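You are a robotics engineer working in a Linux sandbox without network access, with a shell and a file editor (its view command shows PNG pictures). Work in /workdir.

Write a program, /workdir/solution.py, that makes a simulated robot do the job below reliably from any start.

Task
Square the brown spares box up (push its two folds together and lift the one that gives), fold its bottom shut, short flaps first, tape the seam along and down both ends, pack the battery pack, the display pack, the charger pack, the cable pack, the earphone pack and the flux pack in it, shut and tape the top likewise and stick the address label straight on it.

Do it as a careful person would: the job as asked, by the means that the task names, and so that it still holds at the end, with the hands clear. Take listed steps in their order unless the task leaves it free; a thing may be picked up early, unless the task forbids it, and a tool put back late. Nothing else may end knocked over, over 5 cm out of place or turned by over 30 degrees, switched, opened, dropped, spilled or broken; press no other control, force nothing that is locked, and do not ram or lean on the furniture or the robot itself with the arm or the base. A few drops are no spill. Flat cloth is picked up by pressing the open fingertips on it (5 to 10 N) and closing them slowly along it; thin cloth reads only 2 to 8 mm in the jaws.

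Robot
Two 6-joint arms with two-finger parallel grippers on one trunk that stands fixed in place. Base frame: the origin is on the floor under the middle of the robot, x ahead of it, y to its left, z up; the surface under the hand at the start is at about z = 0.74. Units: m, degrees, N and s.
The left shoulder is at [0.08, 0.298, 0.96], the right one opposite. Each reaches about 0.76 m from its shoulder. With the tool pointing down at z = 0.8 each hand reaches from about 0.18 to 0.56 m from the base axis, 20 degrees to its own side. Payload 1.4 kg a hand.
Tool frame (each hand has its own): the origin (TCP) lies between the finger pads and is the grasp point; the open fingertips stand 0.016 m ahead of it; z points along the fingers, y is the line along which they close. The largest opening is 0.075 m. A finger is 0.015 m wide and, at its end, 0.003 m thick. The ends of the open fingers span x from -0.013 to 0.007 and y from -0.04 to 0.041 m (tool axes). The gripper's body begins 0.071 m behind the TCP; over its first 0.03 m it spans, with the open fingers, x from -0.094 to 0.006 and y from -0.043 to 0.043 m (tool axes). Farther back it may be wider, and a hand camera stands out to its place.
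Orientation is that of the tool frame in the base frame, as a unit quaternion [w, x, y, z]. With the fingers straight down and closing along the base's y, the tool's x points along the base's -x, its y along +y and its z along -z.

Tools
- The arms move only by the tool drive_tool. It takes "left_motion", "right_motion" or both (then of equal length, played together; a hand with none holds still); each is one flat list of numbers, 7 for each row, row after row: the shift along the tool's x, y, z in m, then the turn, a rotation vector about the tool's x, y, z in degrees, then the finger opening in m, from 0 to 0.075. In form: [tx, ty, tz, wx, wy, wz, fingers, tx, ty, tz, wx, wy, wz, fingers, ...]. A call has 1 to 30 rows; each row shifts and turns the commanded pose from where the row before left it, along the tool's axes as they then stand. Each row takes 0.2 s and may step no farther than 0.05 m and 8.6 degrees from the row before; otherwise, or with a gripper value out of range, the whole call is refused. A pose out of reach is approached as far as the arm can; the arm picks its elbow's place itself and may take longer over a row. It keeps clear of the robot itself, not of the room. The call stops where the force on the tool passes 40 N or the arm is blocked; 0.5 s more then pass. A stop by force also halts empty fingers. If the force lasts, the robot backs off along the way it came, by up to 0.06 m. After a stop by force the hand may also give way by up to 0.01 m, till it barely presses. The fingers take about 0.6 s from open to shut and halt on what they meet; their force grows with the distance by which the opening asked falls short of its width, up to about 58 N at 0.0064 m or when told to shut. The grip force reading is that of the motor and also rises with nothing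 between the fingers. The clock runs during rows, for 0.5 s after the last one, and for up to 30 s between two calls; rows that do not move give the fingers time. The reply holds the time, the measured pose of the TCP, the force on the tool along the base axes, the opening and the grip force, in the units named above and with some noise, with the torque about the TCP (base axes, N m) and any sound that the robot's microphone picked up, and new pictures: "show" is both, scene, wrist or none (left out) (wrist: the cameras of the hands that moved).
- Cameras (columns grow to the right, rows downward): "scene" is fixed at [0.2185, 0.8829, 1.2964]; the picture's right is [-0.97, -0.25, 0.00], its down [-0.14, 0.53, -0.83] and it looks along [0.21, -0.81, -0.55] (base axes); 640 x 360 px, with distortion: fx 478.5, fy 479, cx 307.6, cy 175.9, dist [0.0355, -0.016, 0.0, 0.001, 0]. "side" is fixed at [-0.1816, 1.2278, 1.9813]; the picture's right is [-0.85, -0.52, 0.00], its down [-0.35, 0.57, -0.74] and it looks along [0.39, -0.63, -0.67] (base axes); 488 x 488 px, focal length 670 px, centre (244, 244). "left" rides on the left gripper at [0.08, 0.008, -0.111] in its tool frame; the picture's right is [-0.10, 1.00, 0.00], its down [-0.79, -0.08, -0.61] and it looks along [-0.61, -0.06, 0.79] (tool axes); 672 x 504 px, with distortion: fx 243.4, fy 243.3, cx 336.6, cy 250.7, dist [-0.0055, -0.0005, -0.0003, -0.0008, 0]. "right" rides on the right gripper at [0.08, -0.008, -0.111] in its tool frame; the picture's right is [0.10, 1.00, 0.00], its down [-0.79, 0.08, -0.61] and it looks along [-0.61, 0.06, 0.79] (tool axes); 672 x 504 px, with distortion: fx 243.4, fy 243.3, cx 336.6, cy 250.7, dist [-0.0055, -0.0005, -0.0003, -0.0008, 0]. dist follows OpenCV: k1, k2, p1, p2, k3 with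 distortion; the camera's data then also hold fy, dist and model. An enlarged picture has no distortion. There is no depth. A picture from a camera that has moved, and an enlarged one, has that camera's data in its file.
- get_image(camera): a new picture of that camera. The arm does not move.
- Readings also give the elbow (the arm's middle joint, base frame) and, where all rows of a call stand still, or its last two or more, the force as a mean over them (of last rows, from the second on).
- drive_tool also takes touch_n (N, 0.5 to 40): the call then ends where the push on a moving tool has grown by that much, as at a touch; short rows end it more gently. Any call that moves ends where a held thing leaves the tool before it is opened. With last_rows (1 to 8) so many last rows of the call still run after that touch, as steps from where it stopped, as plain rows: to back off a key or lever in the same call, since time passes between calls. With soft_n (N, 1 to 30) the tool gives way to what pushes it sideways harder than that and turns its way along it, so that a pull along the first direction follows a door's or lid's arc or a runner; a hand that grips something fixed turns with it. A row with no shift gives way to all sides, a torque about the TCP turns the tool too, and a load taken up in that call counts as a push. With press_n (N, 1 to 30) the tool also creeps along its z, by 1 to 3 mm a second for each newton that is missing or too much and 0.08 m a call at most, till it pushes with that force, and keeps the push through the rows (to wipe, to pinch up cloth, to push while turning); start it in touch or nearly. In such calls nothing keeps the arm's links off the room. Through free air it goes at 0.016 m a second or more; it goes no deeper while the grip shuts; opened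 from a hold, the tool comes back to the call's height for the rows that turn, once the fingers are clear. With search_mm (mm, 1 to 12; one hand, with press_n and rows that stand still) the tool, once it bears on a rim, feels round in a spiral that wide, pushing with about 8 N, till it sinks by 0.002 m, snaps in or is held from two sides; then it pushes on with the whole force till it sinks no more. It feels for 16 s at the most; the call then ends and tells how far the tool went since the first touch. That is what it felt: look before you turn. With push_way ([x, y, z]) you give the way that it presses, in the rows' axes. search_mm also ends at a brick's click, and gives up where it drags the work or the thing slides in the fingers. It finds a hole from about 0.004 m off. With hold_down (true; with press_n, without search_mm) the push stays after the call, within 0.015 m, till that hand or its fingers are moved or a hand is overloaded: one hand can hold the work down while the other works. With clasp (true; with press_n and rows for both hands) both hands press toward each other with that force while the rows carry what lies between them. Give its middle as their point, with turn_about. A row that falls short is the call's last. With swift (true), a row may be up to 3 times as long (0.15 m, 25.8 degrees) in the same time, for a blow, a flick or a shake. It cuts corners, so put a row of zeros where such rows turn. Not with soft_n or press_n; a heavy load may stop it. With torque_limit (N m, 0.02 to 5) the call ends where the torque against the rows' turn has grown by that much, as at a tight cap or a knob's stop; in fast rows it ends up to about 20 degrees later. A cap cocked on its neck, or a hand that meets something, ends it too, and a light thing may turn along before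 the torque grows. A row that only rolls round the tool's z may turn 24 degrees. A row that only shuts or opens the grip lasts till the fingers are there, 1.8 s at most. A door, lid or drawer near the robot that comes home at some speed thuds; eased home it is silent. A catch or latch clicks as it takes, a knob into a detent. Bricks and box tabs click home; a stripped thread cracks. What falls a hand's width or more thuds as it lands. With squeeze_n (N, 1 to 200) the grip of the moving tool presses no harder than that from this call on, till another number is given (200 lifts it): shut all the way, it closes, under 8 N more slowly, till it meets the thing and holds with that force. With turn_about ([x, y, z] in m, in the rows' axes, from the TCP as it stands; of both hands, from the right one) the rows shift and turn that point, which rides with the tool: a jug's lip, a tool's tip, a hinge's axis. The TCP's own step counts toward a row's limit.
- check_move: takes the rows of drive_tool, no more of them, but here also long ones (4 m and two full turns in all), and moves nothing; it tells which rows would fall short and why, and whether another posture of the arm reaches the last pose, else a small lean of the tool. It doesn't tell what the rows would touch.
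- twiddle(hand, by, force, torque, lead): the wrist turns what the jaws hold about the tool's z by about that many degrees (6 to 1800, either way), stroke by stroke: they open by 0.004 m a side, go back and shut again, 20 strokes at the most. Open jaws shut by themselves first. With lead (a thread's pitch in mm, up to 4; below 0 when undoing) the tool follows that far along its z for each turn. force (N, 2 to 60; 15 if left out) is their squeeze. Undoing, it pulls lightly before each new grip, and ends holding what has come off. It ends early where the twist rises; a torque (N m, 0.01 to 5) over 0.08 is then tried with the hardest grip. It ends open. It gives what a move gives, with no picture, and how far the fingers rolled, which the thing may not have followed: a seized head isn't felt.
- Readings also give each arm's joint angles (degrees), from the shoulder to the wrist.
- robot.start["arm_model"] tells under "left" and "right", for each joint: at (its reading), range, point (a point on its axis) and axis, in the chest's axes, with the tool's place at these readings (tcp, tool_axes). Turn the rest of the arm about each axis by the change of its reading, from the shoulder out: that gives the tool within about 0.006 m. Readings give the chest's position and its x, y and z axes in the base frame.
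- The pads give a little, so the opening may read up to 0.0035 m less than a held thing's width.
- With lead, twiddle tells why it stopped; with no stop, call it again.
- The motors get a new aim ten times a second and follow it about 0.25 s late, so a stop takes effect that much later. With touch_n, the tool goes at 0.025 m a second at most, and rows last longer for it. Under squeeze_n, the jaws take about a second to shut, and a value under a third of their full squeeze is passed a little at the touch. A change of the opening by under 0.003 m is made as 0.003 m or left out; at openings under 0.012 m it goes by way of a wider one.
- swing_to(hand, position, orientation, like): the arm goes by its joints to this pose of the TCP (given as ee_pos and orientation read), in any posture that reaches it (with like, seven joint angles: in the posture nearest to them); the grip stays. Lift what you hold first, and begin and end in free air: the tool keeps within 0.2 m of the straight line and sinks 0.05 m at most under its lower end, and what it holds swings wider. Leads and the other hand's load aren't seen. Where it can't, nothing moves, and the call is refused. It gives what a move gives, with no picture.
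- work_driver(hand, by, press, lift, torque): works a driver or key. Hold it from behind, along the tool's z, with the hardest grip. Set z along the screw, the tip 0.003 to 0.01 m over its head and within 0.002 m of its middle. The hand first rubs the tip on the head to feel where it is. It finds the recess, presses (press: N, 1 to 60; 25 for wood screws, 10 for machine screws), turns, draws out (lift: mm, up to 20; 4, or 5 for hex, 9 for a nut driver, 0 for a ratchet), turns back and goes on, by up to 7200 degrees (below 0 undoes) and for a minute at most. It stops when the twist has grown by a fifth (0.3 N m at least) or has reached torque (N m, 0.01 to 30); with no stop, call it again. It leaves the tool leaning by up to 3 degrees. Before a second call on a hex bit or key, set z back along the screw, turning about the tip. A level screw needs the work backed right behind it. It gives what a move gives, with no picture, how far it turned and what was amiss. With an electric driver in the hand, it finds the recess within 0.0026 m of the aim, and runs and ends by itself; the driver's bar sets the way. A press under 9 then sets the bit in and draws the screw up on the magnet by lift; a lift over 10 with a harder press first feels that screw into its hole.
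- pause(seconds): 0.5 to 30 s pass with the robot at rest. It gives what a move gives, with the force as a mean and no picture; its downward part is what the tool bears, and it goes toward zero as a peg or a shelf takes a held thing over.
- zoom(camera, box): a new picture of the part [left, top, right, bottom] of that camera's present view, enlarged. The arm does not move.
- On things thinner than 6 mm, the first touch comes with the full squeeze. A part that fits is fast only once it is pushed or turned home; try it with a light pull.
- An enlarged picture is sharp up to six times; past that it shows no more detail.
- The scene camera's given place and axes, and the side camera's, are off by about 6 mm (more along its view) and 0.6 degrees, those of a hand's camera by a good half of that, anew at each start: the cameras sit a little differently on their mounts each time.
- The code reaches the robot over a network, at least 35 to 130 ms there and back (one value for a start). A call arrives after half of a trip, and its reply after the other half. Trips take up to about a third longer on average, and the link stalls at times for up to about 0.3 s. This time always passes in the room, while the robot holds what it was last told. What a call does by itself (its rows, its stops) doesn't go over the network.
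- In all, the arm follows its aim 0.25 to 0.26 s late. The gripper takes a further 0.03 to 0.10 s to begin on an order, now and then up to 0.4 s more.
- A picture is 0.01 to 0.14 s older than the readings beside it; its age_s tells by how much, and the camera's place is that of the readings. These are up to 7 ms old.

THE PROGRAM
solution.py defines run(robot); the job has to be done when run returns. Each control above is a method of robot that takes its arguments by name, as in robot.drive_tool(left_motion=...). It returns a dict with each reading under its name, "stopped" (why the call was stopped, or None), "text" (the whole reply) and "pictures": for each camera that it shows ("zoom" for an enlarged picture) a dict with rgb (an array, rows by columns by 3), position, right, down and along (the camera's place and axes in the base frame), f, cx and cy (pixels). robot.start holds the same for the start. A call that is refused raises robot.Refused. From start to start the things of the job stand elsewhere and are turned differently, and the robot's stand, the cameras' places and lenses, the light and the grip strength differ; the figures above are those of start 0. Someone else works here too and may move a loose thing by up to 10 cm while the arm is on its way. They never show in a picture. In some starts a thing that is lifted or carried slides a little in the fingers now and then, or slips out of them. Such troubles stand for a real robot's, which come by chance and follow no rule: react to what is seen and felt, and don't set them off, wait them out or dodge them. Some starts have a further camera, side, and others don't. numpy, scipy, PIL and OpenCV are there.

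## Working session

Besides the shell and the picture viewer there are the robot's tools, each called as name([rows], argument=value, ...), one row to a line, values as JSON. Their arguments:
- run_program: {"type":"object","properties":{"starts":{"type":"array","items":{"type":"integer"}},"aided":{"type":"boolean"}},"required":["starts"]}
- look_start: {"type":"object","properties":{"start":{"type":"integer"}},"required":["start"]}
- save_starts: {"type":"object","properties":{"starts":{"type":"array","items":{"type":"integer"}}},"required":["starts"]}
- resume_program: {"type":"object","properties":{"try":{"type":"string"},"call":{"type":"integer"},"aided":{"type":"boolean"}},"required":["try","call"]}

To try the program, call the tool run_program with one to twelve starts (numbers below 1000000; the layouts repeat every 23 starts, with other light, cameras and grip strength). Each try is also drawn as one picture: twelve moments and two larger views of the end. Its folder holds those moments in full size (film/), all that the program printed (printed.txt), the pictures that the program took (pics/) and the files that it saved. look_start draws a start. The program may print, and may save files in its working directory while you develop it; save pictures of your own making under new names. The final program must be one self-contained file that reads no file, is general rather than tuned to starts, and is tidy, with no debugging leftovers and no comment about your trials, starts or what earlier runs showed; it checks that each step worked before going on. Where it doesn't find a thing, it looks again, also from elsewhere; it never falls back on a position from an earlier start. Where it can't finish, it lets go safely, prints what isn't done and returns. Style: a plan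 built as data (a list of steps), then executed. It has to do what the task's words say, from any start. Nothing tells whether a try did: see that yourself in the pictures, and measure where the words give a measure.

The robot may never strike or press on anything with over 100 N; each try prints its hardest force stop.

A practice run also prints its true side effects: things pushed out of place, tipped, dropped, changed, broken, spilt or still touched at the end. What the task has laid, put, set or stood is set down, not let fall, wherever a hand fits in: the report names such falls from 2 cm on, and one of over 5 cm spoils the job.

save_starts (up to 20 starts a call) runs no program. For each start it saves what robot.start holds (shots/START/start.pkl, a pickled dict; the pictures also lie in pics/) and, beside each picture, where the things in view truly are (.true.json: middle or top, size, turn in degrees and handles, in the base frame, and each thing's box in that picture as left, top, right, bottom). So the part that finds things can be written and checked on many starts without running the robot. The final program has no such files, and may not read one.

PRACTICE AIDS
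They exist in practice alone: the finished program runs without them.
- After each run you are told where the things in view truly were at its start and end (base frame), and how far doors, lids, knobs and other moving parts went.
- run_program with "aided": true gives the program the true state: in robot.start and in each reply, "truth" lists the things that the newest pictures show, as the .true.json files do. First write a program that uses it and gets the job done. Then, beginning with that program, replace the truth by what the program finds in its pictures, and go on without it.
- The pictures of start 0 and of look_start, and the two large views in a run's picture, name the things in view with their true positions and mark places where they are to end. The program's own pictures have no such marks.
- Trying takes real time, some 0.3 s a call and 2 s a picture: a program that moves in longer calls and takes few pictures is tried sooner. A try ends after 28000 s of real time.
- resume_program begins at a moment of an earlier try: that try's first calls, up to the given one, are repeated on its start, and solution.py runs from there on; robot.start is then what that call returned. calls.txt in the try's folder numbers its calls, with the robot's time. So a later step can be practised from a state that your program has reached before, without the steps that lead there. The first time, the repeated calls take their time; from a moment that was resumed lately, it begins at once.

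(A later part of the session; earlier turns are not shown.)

```bash
cd /workdir && sed -n '1467,1875p' solution.py
```

```text
# ---------------------------------------------------------------- handling the tape gun

HANDLE, ROLLER, BUTT, GUN_WEIGHT = vec(-0.05, -0.019, 0.02), vec(0.1415, -0.0505, 0.029), vec(-0.149, -0.019, 0.029), 4.2
Grip = namedtuple('Grip', 'way tilt slide depth', defaults=(0, 0, 0))
Grip.__doc__ = 'How the handle lies in the hand; way is 1 with the camera over the roll, -1 with it over the butt.'
TURNING, TAPING = Grip(-1, 0, -0.01, 0.005), Grip(1, 8)
CARRYING = [TURNING, TAPING, *(Grip(way, -way * tilt, -0.01, 0.005) for tilt in (12, 24) for way in (-1, 1)), Grip(1, 22), Grip(-1, -12, -0.025, 0.005)]


def in_hand(grip):
    """The gun's axes and origin in the tool's frame."""
    axes = frame(sin(grip.tilt) * X - cos(grip.tilt) * Z, grip.way * X).T
    return axes, -axes @ (HANDLE + vec(grip.slide, 0, grip.depth))


def gun_goal(grip, place, axes, point):
    """The goal that brings a point of the gun to a place, with the gun turned to these axes."""
    own, origin = in_hand(grip)
    return Goal(place, axes @ own.T, None, None, origin + own @ point)


def gun_lying(grip, pose):
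    axes = rotation(pose[2] * Z)
    return gun_goal(grip, level(pose, TABLE) + axes @ HANDLE, axes, HANDLE)


def holds_gun(job):
    return 0.016 < job.right.width < 0.028


def bear(job, grip):
    """Allows for the gun's weight and size in the right hand, or for none."""
    job.grip, job.right.load, job.right.bulk = grip, None, HULL
    if grip:
        axes, origin = in_hand(grip)
        job.right.load, job.right.bulk = (GUN_WEIGHT, origin + axes @ vec(0.035, 0, 0.029)), np.vstack([HULL, origin + np.concatenate(GUN_OUTLINE) @ axes.T])


def check_grip(job):
    """Measures from the hub of the roll how the gun lies in the hand now. False if it has slid too far for taping."""
    view, (place, axes) = job.picture(job.right), job.right.chain(job.right.angles)[2:]

    def hub(tilt, slide, depth, aside):
        own, origin = in_hand(Grip(1, tilt, slide, depth))
        return [place + (origin + (GUN_SHAPE[1] + aside * Y) @ own.T) @ axes.T]

    for slip in (0, 1, 2, -1):
        guess = vec(*job.grip[1:], 0) + slip * vec(13, 0, 0.007, 0)
        fit = align([view], hub, guess, (10, 0.01, 0.002, 0.002), scarlet, (60, 40, 22, 14, 8, 5, 3, 3))
        if holds_gun(job) and fit.share > 0.5:
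            bear(job, Grip(1, *fit.values[:3]))
            return abs(job.grip.tilt - TAPING.tilt) < 9 and abs(job.grip.slide) < 0.012
    return False


def locate_gun(job):
    """Finds the gun, and turns it back if it has fallen on its wrong side."""
    for _ in range(5):
        job.gun, kind = job.sight(job.right, [GUN_SHAPE, UPTURNED_GUN], scarlet, job.gun, range(-180, 180, 8), GRID[..., 0] > 0)
        if kind == 0:
            return job.gun
        leaf_gun_over(job)
    raise Trouble('the tape gun does not lie flat')


def gun_margin(job, grip, pose):
    return min(job.right.margin(raised(gun_lying(grip, pose), height), job.wall) for height in (0, 0.06, 0.12))


def take_gun(job, grip, height):
    """Lifts the gun by its handle from where it was last seen. False if it is not held."""
    body, arm = job.body, job.right
    goal = gun_lying(grip, job.gun)._replace(opening=0.05)
    if job.hover({arm: goal}) and body.move({arm: raised(goal, 0.07)}):
        fit = align([job.picture(arm)], lambda *pose: placed(GUN_SHAPE, *pose), job.gun, (0.01, 0.01, 2), scarlet)
        if fit.share > 0.45 and norm((fit.values - job.gun)[:2]) < 0.012:
            goal = gun_lying(grip, fit.values)._replace(opening=0.05)
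            if body.move({arm: raised(goal, 0.035)}) and body.move({arm: goal}, 0.01) and body.grip(arm, 0, squeeze_n=200) and holds_gun(job):
                bear(job, grip)
                body.move({arm: raised(goal, height)._replace(opening=0)}, 0.02)
                if holds_gun(job):
                    return True
    bear(job, None)
    body.grip(arm, 0.05)
    job.rise(arm)
    return False


def lay_gun(job, pose):
    """Lays the held gun on the table, keeping it low if the way is free. False if it slipped out."""
    body, arm, goal = job.body, job.right, gun_lying(job.grip if job.grip in CARRYING else TAPING, pose)
    low = arm.solve(raised(goal, 0.035))
    swept = footprint(arm.hull(np.linspace(arm.wanted, low, 12)))
    free = arm.at()[2] < 0.82 and not (swept & (footprint(job.box_outline(), 0.01) | (job.fixed & (job.depth > 0)))).any()
    if holds_gun(job) and free:
        body.swing({arm: low}, TABLE + 0.02)
    elif holds_gun(job) and job.hover({arm: goal}):
        body.move({arm: raised(goal, 0.1)})
    for height, step in ((0.035, 0.02), (0.003, 0.008)):
        if holds_gun(job):
            body.move({arm: raised(goal, height)}, step)
    laid = holds_gun(job)
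    job.gun = pose if laid else vec(*arm.at(in_hand(job.grip)[1])[:2], pose[2])
    bear(job, None)
    body.move({arm: arm.goal()}, rows=3)
    body.grip(arm, 0.045)
    body.move({arm: raised(arm.goal(), 0.06 * laid)}, 0.02)
    job.rise(arm)
    return laid


def gun_places(job, yaws):
    """Poses for the gun that are clear of the box's places, the roomiest and nearest first."""
    boxes = [placed(tube(90, [0] * 8), *site(job, *pose)) for pose in (FOR_TAPE, CROSSWISE, FOR_LABEL, for_packing(job))]
    room, sleeve = distance_to(footprint(sum(boxes, []), 0.012) | (job.fixed & (job.depth > 0))), distance_to(footprint(boxes[0]))
    outline = np.concatenate([patch(-0.15, -0.04, -0.048, 0.012), patch(0, 0.148, -0.055, -0.015), disc(0.039, 0.0075, 0.048, 0, 0)[:24]])
    places, choices = GRID[25:130:2, 35:160:2].reshape(-1, 3), []
    for yaw in yaws:
        gap = sample(room, cells(places[:, None] + outline @ rotation(-yaw * Z))).min(1)
        support = sample(job.depth.astype(np.float32), cells(places[:, None] + 0.03 * heading(yaw)))[:, 0]
        wrist = sample(sleeve, cells(places[:, None] + rotation(yaw * Z) @ (HANDLE - 0.07 * X)))[:, 0]
        cost = np.linalg.norm(places - level(job.gun, 0), axis=1) + abs(yaw) / 1000
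        cost -= 20 * np.minimum(gap, 0.035) + 20 * np.minimum(support, 0.07) + 8 * np.minimum(wrist, 0.115)
        choices += [(cost[k], *places[k, :2], yaw) for k in np.flatnonzero((gap > 0.008) & (support > 0.045))]
    return np.reshape(sorted(choices), (-1, 4))[:, 1:]


def gun_berth(job):
    """A pose for the gun in which the hand can take it either way round."""
    for pose in gun_places(job, [*range(-130, -25, 10), *range(40, 135, 10)]):
        if all(gun_margin(job, grip, pose) > 9 for grip in (TAPING, TURNING)):
            return pose
    raise Trouble('there is no room to turn the tape gun')


def take_butt(job, butt, along, force):
    """Takes the fallen gun near the end of its handle. Tells the way round and how far from the end, or None."""
    body, arm, grasps, room = job.body, job.right, {}, distance_to(footprint(job.box_outline()))
    for inset, tilt, way in product((0.035, 0.058), (0, -12, 12, -24, 24), (1, -1)):
        place = butt + inset * along - 0.015 * Z
        grasps[way, inset, tilt] = Goal(place, arm.lean(place, sin(tilt) * along - cos(tilt) * Z, way * along, 3, 0.4), 0.05)

    def ease(goal):
        return min(arm.margin(goal, job.wall), 3) + 60 * min(room[cell_of(goal.place - 0.06 * goal.axes[:, 0])], 0.05)

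    (way, inset, _), goal = max(grasps.items(), key=lambda grasp: ease(grasp[1]))
    if arm.margin(goal, job.wall) < -6:
        raise Trouble('the tape gun has fallen out of reach')
    down = job.hover({arm: goal}) and body.move({arm: raised(goal, 0.05)}) and body.move({arm: goal}, 0.01)
    return (way, inset) if down and body.grip(arm, 0, squeeze_n=force) and arm.width > 0.016 else None


def leaf_gun_over(job):
    """Raises the upturned gun by its butt, held so lightly that it swings, and lays it down the other way from its nose on."""
    body, arm = job.body, job.right
    held = take_butt(job, placed([BUTT * (1, -1, 0.7)], *job.gun)[0], heading(job.gun[2]), 18)

    def propped(pose, pitch):
        lever = (ROLLER[0] - BUTT[0] - held[1]) * vec(-cos(pitch), 0, sin(pitch))
        place, along = placed([vec(ROLLER[0], BUTT[1], 0.014) + lever], *pose)[0], heading(pose[2])
        return Goal(place, arm.lean(place + 0.03 * Z, sin(pitch) * along - Z, -held[0] * along, 4, 0.3), 0)

    def suits(pose):
        return (all(arm.margin(raised(propped(pose, pitch), 0.03), job.wall) > 3 for pitch in (75, 40, 0))
                and job.depth[cell_of(propped(pose, 90).place)] > 0.04 and any(gun_margin(job, grip, pose) > 5 for grip in CARRYING))

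    pose = held and next(filter(suits, gun_places(job, range(-180, 180, 30))[::7]), None)
    if pose is not None:
        top = raised(propped(pose, 75), 0.04)
        for height in np.linspace(TABLE, top.place[2], 4)[1:]:
            body.rise(arm, height=height)
        if holds_gun(job) and body.swing({arm: arm.solve(top)}, top.place[2] - 0.01):
            body.move({arm: propped(pose, 75)}, 0.01)
            body.play({arm: [propped(pose, pitch) for pitch in np.linspace(75, 0, 24)]})
        job.gun = pose if holds_gun(job) else vec(*arm.at()[:2], pose[2])
    body.grip(arm, 0.045, squeeze_n=200)
    job.rise(arm)


def lies_at(pose, other):
    return norm((pose - other)[:2]) < 0.02 and abs(wrap(pose[2] - other[2])) < 12


def move_gun(job, pose):
    """Lays the gun at this pose, by way of its berth if no one grip reaches there."""
    laid = False
    for _ in range(8):
        if lies_at(locate_gun(job), pose) and laid:
            return
        ways = product([pose] if lies_at(job.gun, job.berth) else [pose, job.berth], CARRYING)
        end, grip = max(ways, key=lambda way: min(gun_margin(job, way[1], job.gun), gun_margin(job, way[1], way[0]), 1))
        if gun_margin(job, grip, job.gun) < -15:
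            raise Trouble('the tape gun is out of reach')
        laid = take_gun(job, grip, 0.038) and lay_gun(job, end)
    raise Trouble('the tape gun does not get to its place')


def turn_gun(job):
    """Lays the gun so that the hand can take it the way round that taping needs."""
    job.home, job.berth = locate_gun(job), gun_berth(job)
    move_gun(job, job.berth)


def return_gun(job):
    move_gun(job, job.home)


# ---------------------------------------------------------------- taping

END, ROLLER_RADIUS, LEG = LENGTH / 2 + CARD, 0.012, 0.062


def press_down(job, goal, stages):
    """Presses the left hand on the box by stages of (height, force, opening), without letting it wander."""
    trim = np.zeros(3)
    for height, force, opening in stages:
        pressing = raised(goal, height)._replace(opening=opening, force=trim - force * Z)
        job.body.play({job.left: [pressing] * 2})
        trim = trim + 0.6 * job.left.force_for((goal.place - job.left.at()) * FLAT)
    return pressing


def hold_seam(job):
    """Shuts both long flaps with the left hand's two fingers."""
    middle, u, _ = rim(job, 0.003)
    ajar = job.flaps[0] < 90
    goal = Goal(middle - 0.02 * u, frame(u - Z, -u), 0.07 if ajar else 0.044)
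    job.hover({job.left: goal})
    job.body.move({job.left: raised(goal, 0.04 if ajar else 0.012)}, 0.012)
    stages = [(0.03, 2, 0.07), (0.02, 7, 0.06), (0.01, 12, 0.05)] if ajar else [(0.003, 0, 0.044), (0, 4, 0.044), (0, 10, 0.044)]
    return press_down(job, goal, stages + [(0, 16, 0.044), (0, 22, 0.044)])


def hold_beside(job):
    """Moves the left hand off the seam and holds the box down beside it."""
    (middle, u, v), body, left = rim(job, 0.003), job.body, job.left
    goal, here = Goal(middle - 0.01 * u + 0.058 * v, frame(0.45 * u - Z - 0.55 * v, -u), 0), left.goal()
    body.move({left: here}, rows=2)
    body.move({left: raised(here, 0.015)})
    body.move({left: raised(goal, 0.015)})
    body.move({left: raised(goal, 0.002)}, rows=2)
    return press_down(job, goal, [(0, force, 0) for force in (3, 9, 18)])


class Roller:
    """Leads the gun's roller round the box, with a set force against it and learnt forces along and across the seam.

    A place is (along, up) from the middle of the seam. The side is 0 on the first end wall, 90 on top, 180 on the last.
    """

    def __init__(self, job, aside):
        self.job, self.hold, self.side, self.lean = job, None, 0, 0
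        middle, self.u, self.v = rim(job, 0.003)
        self.middle = middle + aside * self.v
        self.effort, self.bias, self.ripped, self.cut = np.zeros(2), np.zeros(3), False, False

    def goal(self, along, up, lean):
        x, y = sin(lean) * self.u - cos(lean) * Z, sin(lean) * Z + cos(lean) * self.u
        return gun_goal(self.job.grip, self.middle + along * self.u + up * Z, np.column_stack([x, y, cross(x, y)]), ROLLER)

    def at(self):
        return (self.job.right.at(self.goal(0, 0, 0).point) - self.middle) @ np.column_stack([self.u, Z])

    def play(self, goals):
        """Moves the gun, and listens for the tape coming off its roll or parting. Low on the walls it may part."""
        job = self.job
        if self.cut or not holds_gun(job):
            raise Trouble('the tape has parted too soon' if self.cut else 'the tape gun has slipped')
        job.body.play({job.right: goals, job.left: [self.hold] * len(goals)})
        self.ripped, self.cut = self.ripped or job.body.heard('rip'), job.body.heard('snap') and self.at()[1] > -0.031

    def check_feed(self):
        if not self.ripped:
            raise Trouble('the tape does not stick')
        self.ripped = False

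    def leave(self):
        """Takes the gun off the box and above it."""
        along, up = self.at() + 0.022 * vec(cos(self.side), sin(self.side))
        for height in (up, max(up, 0.045)):
            self.job.body.move({self.job.right: self.goal(along, height, self.lean)}, rows=3)

    def glide(self, path, lean, pull):
        """Takes the roller round an edge without touching it, against the pull of the tape alone."""
        force = pull @ np.array([self.u, Z]) + self.bias
        self.play([self.goal(*place, lean)._replace(force=force) for place in path])

    def land(self, along, up, side, lean):
        """Presses the tape on at one place."""
        for force in (2, 4, 6):
            self.step(along, up, side, lean, force, gain=0.3)

    def step(self, along, up, side, lean, force, free=False, gain=0.6):
        job, goal, self.side, self.lean = self.job, self.goal(along, up, lean), side, lean
        normal, ways = cos(side) * self.u + sin(side) * Z, np.array([cos(side) * Z - sin(side) * self.u, self.v])
        if not free:
            goal = shifted(goal, normal * np.clip((job.right.at(goal.point) - goal.place) @ normal, -0.012, 0.012))
        self.play([goal._replace(force=self.effort @ ways - force * normal)])
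        miss = ways @ (goal.place - job.right.at(goal.point))
        self.effort = np.clip(self.effort + gain * ways @ job.right.force_for(miss @ ways, goal.point), -5, 5)


def lay_first_leg(job, roller):
    """Sticks the tape's end on the first end wall and rolls up it. Tells where the roller runs on that wall."""
    wall = END + ROLLER_RADIUS
    job.body.move({job.right: roller.goal(wall + 0.02, -LEG, 0)}, 0.015)
    check_grip(job)
    for gap in (0.016, 0.012, 0.008, 0.004):
        roller.step(wall + gap, -LEG, 0, 0, 0, free=True)
    roller.bias = roller.effort[0] * Z + roller.effort[1] * roller.v
    roller.land(wall - 0.006, -LEG, 0, 0)
    for up in np.arange(0.005 - LEG, -0.009, 0.005):
        roller.step(wall, up, 0, 0, 5.5)
    check_grip(job)
    roller.check_feed()
    return roller.at()[0]


def lay_seam(job, roller, wall):
    """Rolls round the first edge and along the seam. Tells how high the roller runs at its end."""
    roller.glide([(wall, -0.01), (wall, -0.002), (wall, 0.006), (wall, 0.014), (wall - 0.002, 0.02)], 0, vec(0, 0.4))
    roller.glide([(wall - 0.008, 0.022), (wall - 0.015, 0.021), (wall - 0.021, 0.019), (wall - 0.024, 0.016)], 0, vec(-0.4, 0))
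    roller.effort[0] = 0.4
    roller.land(wall - 0.026, ROLLER_RADIUS, 90, 0)
    for k, along in enumerate(np.arange(wall - 0.034, 0.035, -0.008)):
        roller.step(along, ROLLER_RADIUS, 90, k / 2, 5.5)
    roller.hold = hold_beside(job)
    for k, along in enumerate(np.arange(0.028, -0.1, -0.01)):
        if k % 6 == 0:
            check_grip(job)
        roller.step(along, ROLLER_RADIUS, 90, np.interp(along, (-0.092, 0.03), (61, 5)), 5.5)
    roller.check_feed()
    return roller.at()[1]


def lay_last_leg(job, roller, wall, top):
    """Goes round the last edge and down the wall, and tips the blade into the tape.

    The tape is pressed on high up, before the blade passes the edge, since loose tape would be cut there.
    """
    roller.step(wall + 0.028, top, 90, 61, 5)
    roller.bias = roller.effort[1] * roller.v
    roller.glide([(wall + inset, top + 0.002) for inset in (0.022, 0.014, 0.006, -0.002, -0.006)], 61, vec(-0.6, 0))
    roller.glide([(wall - gap, top - drop) for gap, drop in ((0.007, 0.005), (0.007, 0.012), (0.005, 0.018), (0.002, 0.023))], 61, vec(0, -0.4))
    roller.effort[0] = 0.4
    roller.land(wall, top - 0.026, 180, 61)
    for k, drop in enumerate(np.linspace(0.032, LEG + ROLLER_RADIUS, 8)):
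        roller.step(wall, top - drop, 180, np.interp(k, (3, 7), (61, 55)), 5)
    check_grip(job)
    roller.check_feed()
    for lean in np.arange(50, 24, -4):
        roller.step(wall, top - LEG - ROLLER_RADIUS, 180, lean, 5)
        if job.body.heard('snap'):
            return
    raise Trouble('the tape is not cut')


def ready_gun(job, aside):
    """Brings the gun before the first end wall. If it slides in the fingers on the way, it is taken anew."""
    body, right = job.body, job.right
    for _ in range(6):
        job.park(job.left)
        if not lies_at(locate_gun(job), job.berth):
            move_gun(job, job.berth)
            locate_box(job)
            shove(job, *FOR_TAPE)
            job.park(job.left)
        if take_gun(job, TAPING, 0.11):
            roller = Roller(job, aside)
            if (check_grip(job) and job.rise(right) and holds_gun(job)
                    and body.swing({right: right.solve(roller.goal(0.18, 0.06, 0))}, job.floor - 0.01)):
                body.anchor(right)
                if body.move({right: roller.goal(0.18, 0, 0)}) and check_grip(job):
                    return roller
            lay_gun(job, job.berth)
        locate_box(job)
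    raise Trouble('the tape gun does not stay firm in the hand')


def lay_strip(job, aside):
    """Lays one strip over the seam and both ends, and puts the gun down. Tells what went wrong, if anything."""
    body, left, roller, fault = job.body, job.left, ready_gun(job, aside), None
    roller.hold = hold_seam(job)
    try:
        wall = lay_first_leg(job, roller)
        lay_last_leg(job, roller, wall - 2 * (END + ROLLER_RADIUS), lay_seam(job, roller, wall))
    except Trouble as trouble:
        fault = trouble
    roller.leave()
    body.move({left: left.goal()}, rows=2)
    body.move({left: raised(left.goal(), 0.04)})
    job.park(left)
    lay_gun(job, job.berth)
    return fault


def tape(job):
    """Tapes the seam, and again if the strip was not whole or the flaps have come up."""
    ajar, shut, job.floor = job.flaps, vec(90, 90, 90, 90, *job.flaps[4:]), job.middle + HALF + 0.088
    for aside in (0.002, 0.009, -0.006, 0.003):
        fault, job.flaps = lay_strip(job, aside), shut
        locate_box(job, (job.middle, ajar))
        if not fault and job.flaps is shut:
            job.floor = job.middle + HALF + 0.03
            return
        shove(job, *FOR_TAPE)
    raise fault or Trouble('the tape does not hold the flaps')
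```

```bash
cd /workdir && sed -n '1876,2192p' solution.py
```

```text
# ---------------------------------------------------------------- turning the box over and packing it

LYING = TABLE + CARD + WIDTH / 2


def tip_over(job, pivot, heights, middle):
    """Lifts the box between two fingertips through these heights, so that it swings round them, and sets it down."""
    yaw = job.box[2]
    take_between(job, pivot, yaw, 5.5)
    for height in heights:
        job.body.move(clasp(job, level(pivot, height), yaw, 0, 5.5), 0.008, 3)
    job.body.move(clasp(job, level(middle, heights[-1]), yaw, 0, 5.5), 0.012)
    job.body.move(clasp(job, middle, yaw, 0, 5.5), 0.008)
    let_go(job, middle, yaw)


def turn_over(job):
    """Turns the box by two quarter turns, its taped end first toward the robot and then down."""
    stilts, lying, upright = (STILTS, job.flaps), (None, job.flaps), (UPRIGHT, np.roll(job.flaps, 4))
    for _ in range(5):
        if job.middle == STILTS:
            shove(job, *CROSSWISE)
            job.floor, v = 1.0, heading(job.box[2] + 90)
            tip_over(job, level(job.box, STILTS - 0.009) + 0.035 * v, (0.89, 0.925), level(job.box, LYING + 0.032))
            job.box[:2], job.middle = job.box[:2] - 0.009 * v[:2], None
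            locate_box(job, stilts)
        else:
            job.floor, v = 0.93, heading(job.box[2] + 90)
            pivot = level(job.box, LYING - 0.017) + 0.035 * v
            tip_over(job, pivot, (0.82, 0.835, 0.848, 0.856), level(pivot, UPRIGHT + 0.034))
            job.box, (job.middle, job.flaps) = vec(*(pivot - 0.017 * v)[:2], job.box[2], 180 - job.box[3]), upright
            locate_box(job, lying)
        if job.middle == UPRIGHT:
            return
    raise Trouble('the box does not turn over')


def for_packing(job):
    """A pose of the box with its length toward the left shoulder, at which that hand reaches into both its rows."""
    x, shoulder = site(job, 0.4, 0, -36)[0], job.left.shoulder
    y = shoulder[1] - np.sqrt(max(0.468 ** 2 - (x - shoulder[0]) ** 2, 0.22 ** 2))
    return x, y, min(atan(y - shoulder[1], x - shoulder[0]) + 8, -32)


def set_for_packing(job):
    shove(job, *for_packing(job))
    job.park(job.right)


def fetch(job, name):
    """Takes a pack in the left hand, so that it will hang level in the box. A far one is first brought nearer."""
    zone, misses = footprint(job.box_outline(), 0.02), 0
    for _ in range(12):
        locate_pack(job, name)
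        grasp = find_grasp(job, name)
        if grasp is None or misses == 3:
            drag(job, name, drag_way(job, name, zone))
            misses = 0
        elif pick_up(job, name, *grasp):
            place = None if abs(grasp[1] - PACK_TILT) <= 6 else free_place(job, name, zone, *grasp)
            if place is None:
                return
            set_down(job, name, place, *grasp)
        else:
            misses += 1
    raise Trouble(f'the {name} pack does not stay in the hand')


def lower_in(job, name, along, row, base):
    """Takes the held pack down between the flaps, moves it against the wall of its row and lets it go.

    False if it slipped out before it was over the box.
    """
    body, arm, pack = job.body, job.left, PACKS[name]
    out, low = 0.069 - pack.length / 2 + grasp_offset(name), TABLE + CARD + base + pack.height - PACK_DEPTH
    near = np.clip(0.8, low + 0.006, low + 0.028)

    def goal(across, z):
        middle, u, v = rim(job)
        place = level(middle, z) + along * u + across * row * v
        return Goal(place, arm.lean(place, 0.16 * row * v - Z + 3 * max(along, 0) * u, row * v, 4))

    def gets_to(stage):
        body.reach(arm, stage, 0.015)
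        miss = arm.at() - stage.place
        return holds(arm, name) and max(norm(miss[:2]), miss[2]) < 0.013

    for _ in range(3):
        job.hover({arm: goal(0.025, 0.96)})
        way = [(0.03, 0.915), (out - 0.008, 0.885), (out - 0.008, 0.845), (out - 0.008, near + 0.012)]
        if holds(arm, name) and all(gets_to(goal(*stage)) for stage in way):
            body.move({arm: goal(out + 0.003, near)}, rows=3)
            body.move({arm: goal(out + 0.001, low - 0.002)}, 0.008)
            body.grip(arm, pack.width + 0.007, squeeze_n=200)
            body.move({arm: goal(out - 0.005, 0.88)}, 0.02)
            body.move({arm: goal(0.03, 0.96)})
            return True
        job.rise(arm)
        if not holds(arm, name):
            middle, u, v = rim(job)
            job.packs[name][:2] = arm.at()[:2]
            return abs((arm.at() - middle) @ u) < LENGTH / 2 and abs((arm.at() - middle) @ v) < WIDTH / 2
        locate_box(job)
        job.park(job.right)
    raise Trouble(f'the {name} pack does not go into the box')


def put_in(job, name, along, row, base):
    """Packs one pack: along the box from its middle, in the far (1) or near (-1) row, on something this high."""
    job.floor = CLEAR
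    for _ in range(3):
        fetch(job, name)
        packed, job.carried = lower_in(job, name, along, row, base), None
        if packed:
            del job.packs[name]
            locate_box(job)
            job.park(job.right)
            return
    raise Trouble(f'the {name} pack is not in the box')


# ---------------------------------------------------------------- the label

LABEL_HALF, LABEL_ASIDE, DROOP = 0.0574, 0.03, 9
DAB = (0.012, 0), (0.005, 0), (0.001, 0), (0, 1.5), (0, 4), (0, 7), (0, 7), (0.002, 1), (0.012, 0)
Pinch = namedtuple('Pinch', 'swing bend side dip spot lift', defaults=(0, (-0.042, 0.02, 0), 0.1))
Pinch.__doc__ = 'How the hand holds a spot of the label: turned in its plane by swing and out of it by dip, with its end bent up by bend.'
FROM_END = sorted((Pinch(*way) for way in product(range(-40, 41, 10), (25, 32, 40), (-1, 1))), key=lambda way: abs(way.swing - 4) + 2 * way.bend)
FROM_SIDE = [Pinch(swing, 0, 1, 10, (-0.05, 0.025, 0), 0.03) for swing in range(92, 111, 3)]


def pinching(middle, yaw, pinch):
    """The goal at which the hand holds a label with this middle and yaw."""
    way = heading(-pinch.swing)
    axes = frame(cos(pinch.dip) * way - sin(pinch.dip) * Z, pinch.side * cross(Z, way))
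    return Goal(middle + rotation(yaw * Z) @ pinch.spot, rotation(yaw * Z) @ rotation(pinch.bend * Y) @ axes)


def peeling(job, pinch):
    """The goals over, before and at the label on its feeder, and the two that peel it off."""
    yaw = job.label[2] + 90
    goal = pinching(level(job.label, TABLE + 0.0757), yaw, pinch)._replace(opening=0.04)
    before, back = shifted(goal, -0.035 * goal.axes[:, 2]), -heading(yaw) * (pinch in FROM_END)
    return [raised(before, pinch.lift), before, goal,
            shifted(goal, 0.02 * Z + 0.012 * back, opening=0), shifted(goal, 0.07 * Z + 0.025 * back, opening=0)]


def least_margin(job, goals):
    return min(job.right.margin(goal, job.wall) for goal in goals)


def set_for_label(job):
    """Turns the box to suit the hand, which has to take the label from the side if the feeder stands close to the robot."""
    from_end = any(least_margin(job, peeling(job, pinch)) > 3 for pinch in FROM_END)
    shove(job, *(FOR_LABEL if from_end else FOR_LABEL + vec(0, 0.02, 45)))


def label_place(job):
    """Where the label belongs, on the far flap beside the seam, and its yaw there."""
    middle, u, v = rim(job, 0.003)
    return middle + LABEL_ASIDE * v, yaw_of(-u)


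def sloped(pinch):
    """The pinch, tilted so that the label slopes down to the box and the hand stays clear of it."""
    return pinch._replace(bend=24) if pinch in FROM_END else pinch._replace(bend=10, dip=24)


def peel_label(job):
    """Pinches the label's free end and peels it off its feeder. Tells how it is held."""
    body, arm = job.body, job.right
    job.park(job.left)
    job.label = job.sight(arm, [LABEL_SHAPE], white, job.label, range(-180, 0, 10), job.table & (GRID[..., 1] < job.wall + 0.26))[0]
    laid = {pinch: pinching(*label_place(job), sloped(pinch)) for pinch in FROM_END + FROM_SIDE}
    margins = {pinch: min(least_margin(job, peeling(job, pinch) + [goal, raised(goal, 0.1)]), 3) for pinch, goal in laid.items()}
    pinch = max(margins, key=margins.get)
    if margins[pinch] < -10:
        raise Trouble('the label is out of reach')
    over, before, goal, lifted, after = peeling(job, pinch)
    job.rise(arm)
    arm.opening = goal.opening
    if body.swing({arm: arm.solve(over)}, 0.9) and body.reach(arm, before, 0.02) < 0.01 and body.reach(arm, goal) < 0.008:
        body.grip(arm, 0, squeeze_n=200)
        body.move({arm: lifted}, 0.008)
        body.move({arm: after}, 0.01)
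    body.move({arm: raised(arm.goal(), pinch.lift - 0.01)}, 0.02)
    return pinch


def see_label(views, end, angles, doubt):
    """Fits the middle of the label's pinched end, its yaw, its pitch and its roll."""
    def sheet(x, y, z, yaw, pitch, roll):
        axes = rotation(yaw * Z) @ rotation(pitch * Y) @ rotation(roll * X)
        return [vec(x, y, z) + brick(0, 2 * LABEL_HALF, -0.0382, 0.0382, 0, 0.0003) @ axes.T]

    fit = align(views, sheet, (*end, *angles), (0.01, 0.01, 0.004 * doubt, 8, 10 * doubt, 10 * doubt), white, (40, 30, 22, 14, 8, 5, 3, 3), spacing=4)
    return fit


def lay_label(job, pinch):
    """Lays the held label on the box from its free end on, holds it there and draws the fingers off it.

    False if no label is in the hand.
    """
    body, left, right = job.body, job.left, job.right
    target, turn = label_place(job)
    way, views = heading(turn), []
    goal = pinching(target + 0.09 * Z, turn, pinch)
    body.swing({right: right.solve(raised(goal, 0.03))}, 0.95)
    body.reach(right, goal)
    for _ in range(2):
        views += job.look({left: patch(-0.06, 0.06, -0.08, 0.08, 0.04) + target}, views, 0.97)
    end = target + 0.097 * Z - LABEL_HALF * way
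    normal = goal.axes[:, 1] * np.sign(goal.axes[2, 1])
    fit = see_label(views, end, (turn, pinch.bend + DROOP, atan(normal @ cross(way, Z), normal[2])), 1)
    if fit.share < 0.5:
        return False
    yaw, pitch, roll = fit.values[3:] + DROOP * Y
    spin = rotation(wrap(turn - yaw + 2 * atan(sin(pitch / 2) * sin(roll / 2), cos(pitch / 2) * cos(roll / 2))) * Z)
    goal = Goal(level(end + spin @ (goal.place - fit.values[:3]), target[2]), spin @ goal.axes)
    finger = Goal(target, left.lean(target + 0.02 * Z, -Z - 0.3 * way, cross(Z, way)), 0)
    job.hover({left: shifted(finger, 0.07 * way)})
    for height, ahead in ((0.065, 0.016), (0.05, 0.014), (0.035, 0.007), (0.022, 0.003), (0.012, 0)):
        body.reach(right, shifted(goal, height * Z + ahead * way))
    body.move({left: shifted(finger, 0.04 * way + 0.02 * Z)})
    for along in (0.04, 0.015, -0.005):
        body.move({left: shifted(finger, along * way + 0.012 * Z)}, 0.015)
        press_down(job, shifted(finger, along * way), [(0, force, 0) for force in (0, 3, 7)])
        if along > 0:
            body.move({left: shifted(finger, along * way + 0.012 * Z)}, rows=2)
    body.move({right: raised(goal, 0.016)._replace(opening=0.016)}, rows=4)
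    body.move({right: shifted(goal, 0.02 * Z - 0.037 * way)}, 0.006)
    body.move({left: raised(finger, 0.015), right: raised(right.goal(), 0.08)}, 0.02)
    job.park(right)
    return True


def stick_label(job):
    for _ in range(3):
        if lay_label(job, sloped(peel_label(job))):
            return
        job.body.grip(job.right, 0.04)
    raise Trouble('the label does not come off its feeder')


def smooth_label(job):
    """Dabs the label down all over and checks that it lies flat and straight."""
    left, (target, turn), views = job.left, label_place(job), []
    way, across = heading(turn), heading(turn + 90)
    for aside, ahead in ((0, -1), (0.026, 1), (-0.026, -1)):
        places = target + aside * across + ahead * np.linspace(-0.048, 0.048, 6)[:, None] * way
        dabs = [Goal(place, left.lean(place + 0.02 * Z, -Z - 0.15 * way, across), 0) for place in places]
        job.body.move({left: raised(dabs[0], 0.015)})
        job.body.play({left: [raised(dab, height)._replace(force=-force * Z) for dab in dabs for height, force in DAB]})
    locate_box(job)
    target, turn = label_place(job)
    for _ in range(2):
        views += job.look({left: patch(-0.06, 0.06, -0.08, 0.08, 0) + target}, views)
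    fit = see_label(views, target - LABEL_HALF * heading(turn), (turn, 0, 0), 0.1)
    job.park(*job.arms)
    if fit.share < 0.6 or abs(wrap(fit.values[3] - job.box[2], 180)) > 6:
        raise Trouble('the label does not lie flat and straight')


PLAN = [
    ('find the box', calibrate),
    ('find the other things', survey),
    ('move the packs out of the way', make_room),
    ('square the box up', square_up),
    ('stand it bottom up', stand_up),
    ('fold the short bottom flaps', fold_short_flaps),
    ('lay the tape gun ready', turn_gun),
    ('turn the box for taping', shove, *FOR_TAPE),
    ('fold the long bottom flaps', fold_long_flaps),
    ('tape the bottom', tape),
    ('turn the box over', turn_over),
    ('stand it for packing', set_for_packing),
    ('pack the battery pack', put_in, 'battery', 0.063, 1, 0.004),
    ('pack the display pack', put_in, 'display', -0.004, 1, 0),
    ('pack the charger pack', put_in, 'charger', -0.004, -1, 0),
    ('pack the cable pack', put_in, 'cable', -0.004, 1, 0.024),
    ('pack the earphone pack', put_in, 'earphone', 0.063, -1, 0.004),
    ('pack the flux pack', put_in, 'flux', -0.004, -1, 0.036),
    ('turn the box for its short flaps', shove, *CROSSWISE),
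    ('fold the short top flaps', fold_short_flaps),
    ('turn the box for taping', shove, *FOR_TAPE),
    ('fold the long top flaps', fold_long_flaps),
    ('tape the top', tape),
    ('turn the box for the label', set_for_label),
    ('put the tape gun back', return_gun),
    ('stick the label on', stick_label),
    ('smooth the label down', smooth_label),
]


def give_up(job):
    """Sets down whatever is held and takes both hands clear."""
    if job.grip:
        lay_gun(job, job.berth)
    if job.carried:
        set_down(job, *job.carried)
    for arm in job.arms:
        job.body.grip(arm, OPEN, squeeze_n=200)
    job.park(*job.arms)


def run(robot):
    job = Job(robot)
    for number, (name, step, *arguments) in enumerate(PLAN):
        try:
            step(job, *arguments)
        except (Trouble, robot.Refused) as trouble:
            print(f'Could not {name}: {trouble}.')
            print('Not done: ' + '; '.join(entry[0] for entry in PLAN[number:]) + '.')
            give_up(job)
            return
    print('The box is packed, taped and labelled.')
```

```bash
cd /workdir && grep -n -A4 "fit = align(views, sheet" prog/j_label.py; grep -n -B2 -A12 "^def run" prog/z_plan.py; python3 - <<'EOF'
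import ast
src=open('solution.py').read()
t=ast.parse(src)
for f in ast.walk(t):
    for field in ('body','orelse'):
        b=getattr(f,field,None)
        if isinstance(b,list):
            for s,n in zip(b,b[1:]):
                if isinstance(s,ast.Assign) and isinstance(n,ast.Return) and isinstance(n.value,ast.Name) and isinstance(s.targets[0],ast.Name) and s.targets[0].id==n.value.id:
                    print('assign-return',s.lineno)
print(max(len(l) for l in src.split('\n')))
EOF
grep -n "#" solution.py | grep -v "# ------"
```

```text
80:    fit = align(views, sheet, (*end, *angles), (0.01, 0.01, 0.004 * doubt, 8, 10 * doubt, 10 * doubt), white, (40, 30, 22, 14, 8, 5, 3, 3), spacing=4)
81-    log('label', fit[:4], 'expected', end, angles)
82-    return fit
83-
84-
43-
44-
45:def run(robot):
46-    job = Job(robot)
47-    for number, (name, step, *arguments) in enumerate(PLAN):
48-        try:
49-            step(job, *arguments)
50-        except (Trouble, robot.Refused) as trouble:
51-            print(f'Could not {name}: {trouble}.')
52-            print('Not done: ' + '; '.join(entry[0] for entry in PLAN[number:]) + '.')
53-            give_up(job)
54-            return
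55-    print('The box is packed, taped and labelled.')
assign-return 2071
159
93:# How far off the joints' zeros, the camera's turn and shift, and the shoulder's turn and shift may be.
```

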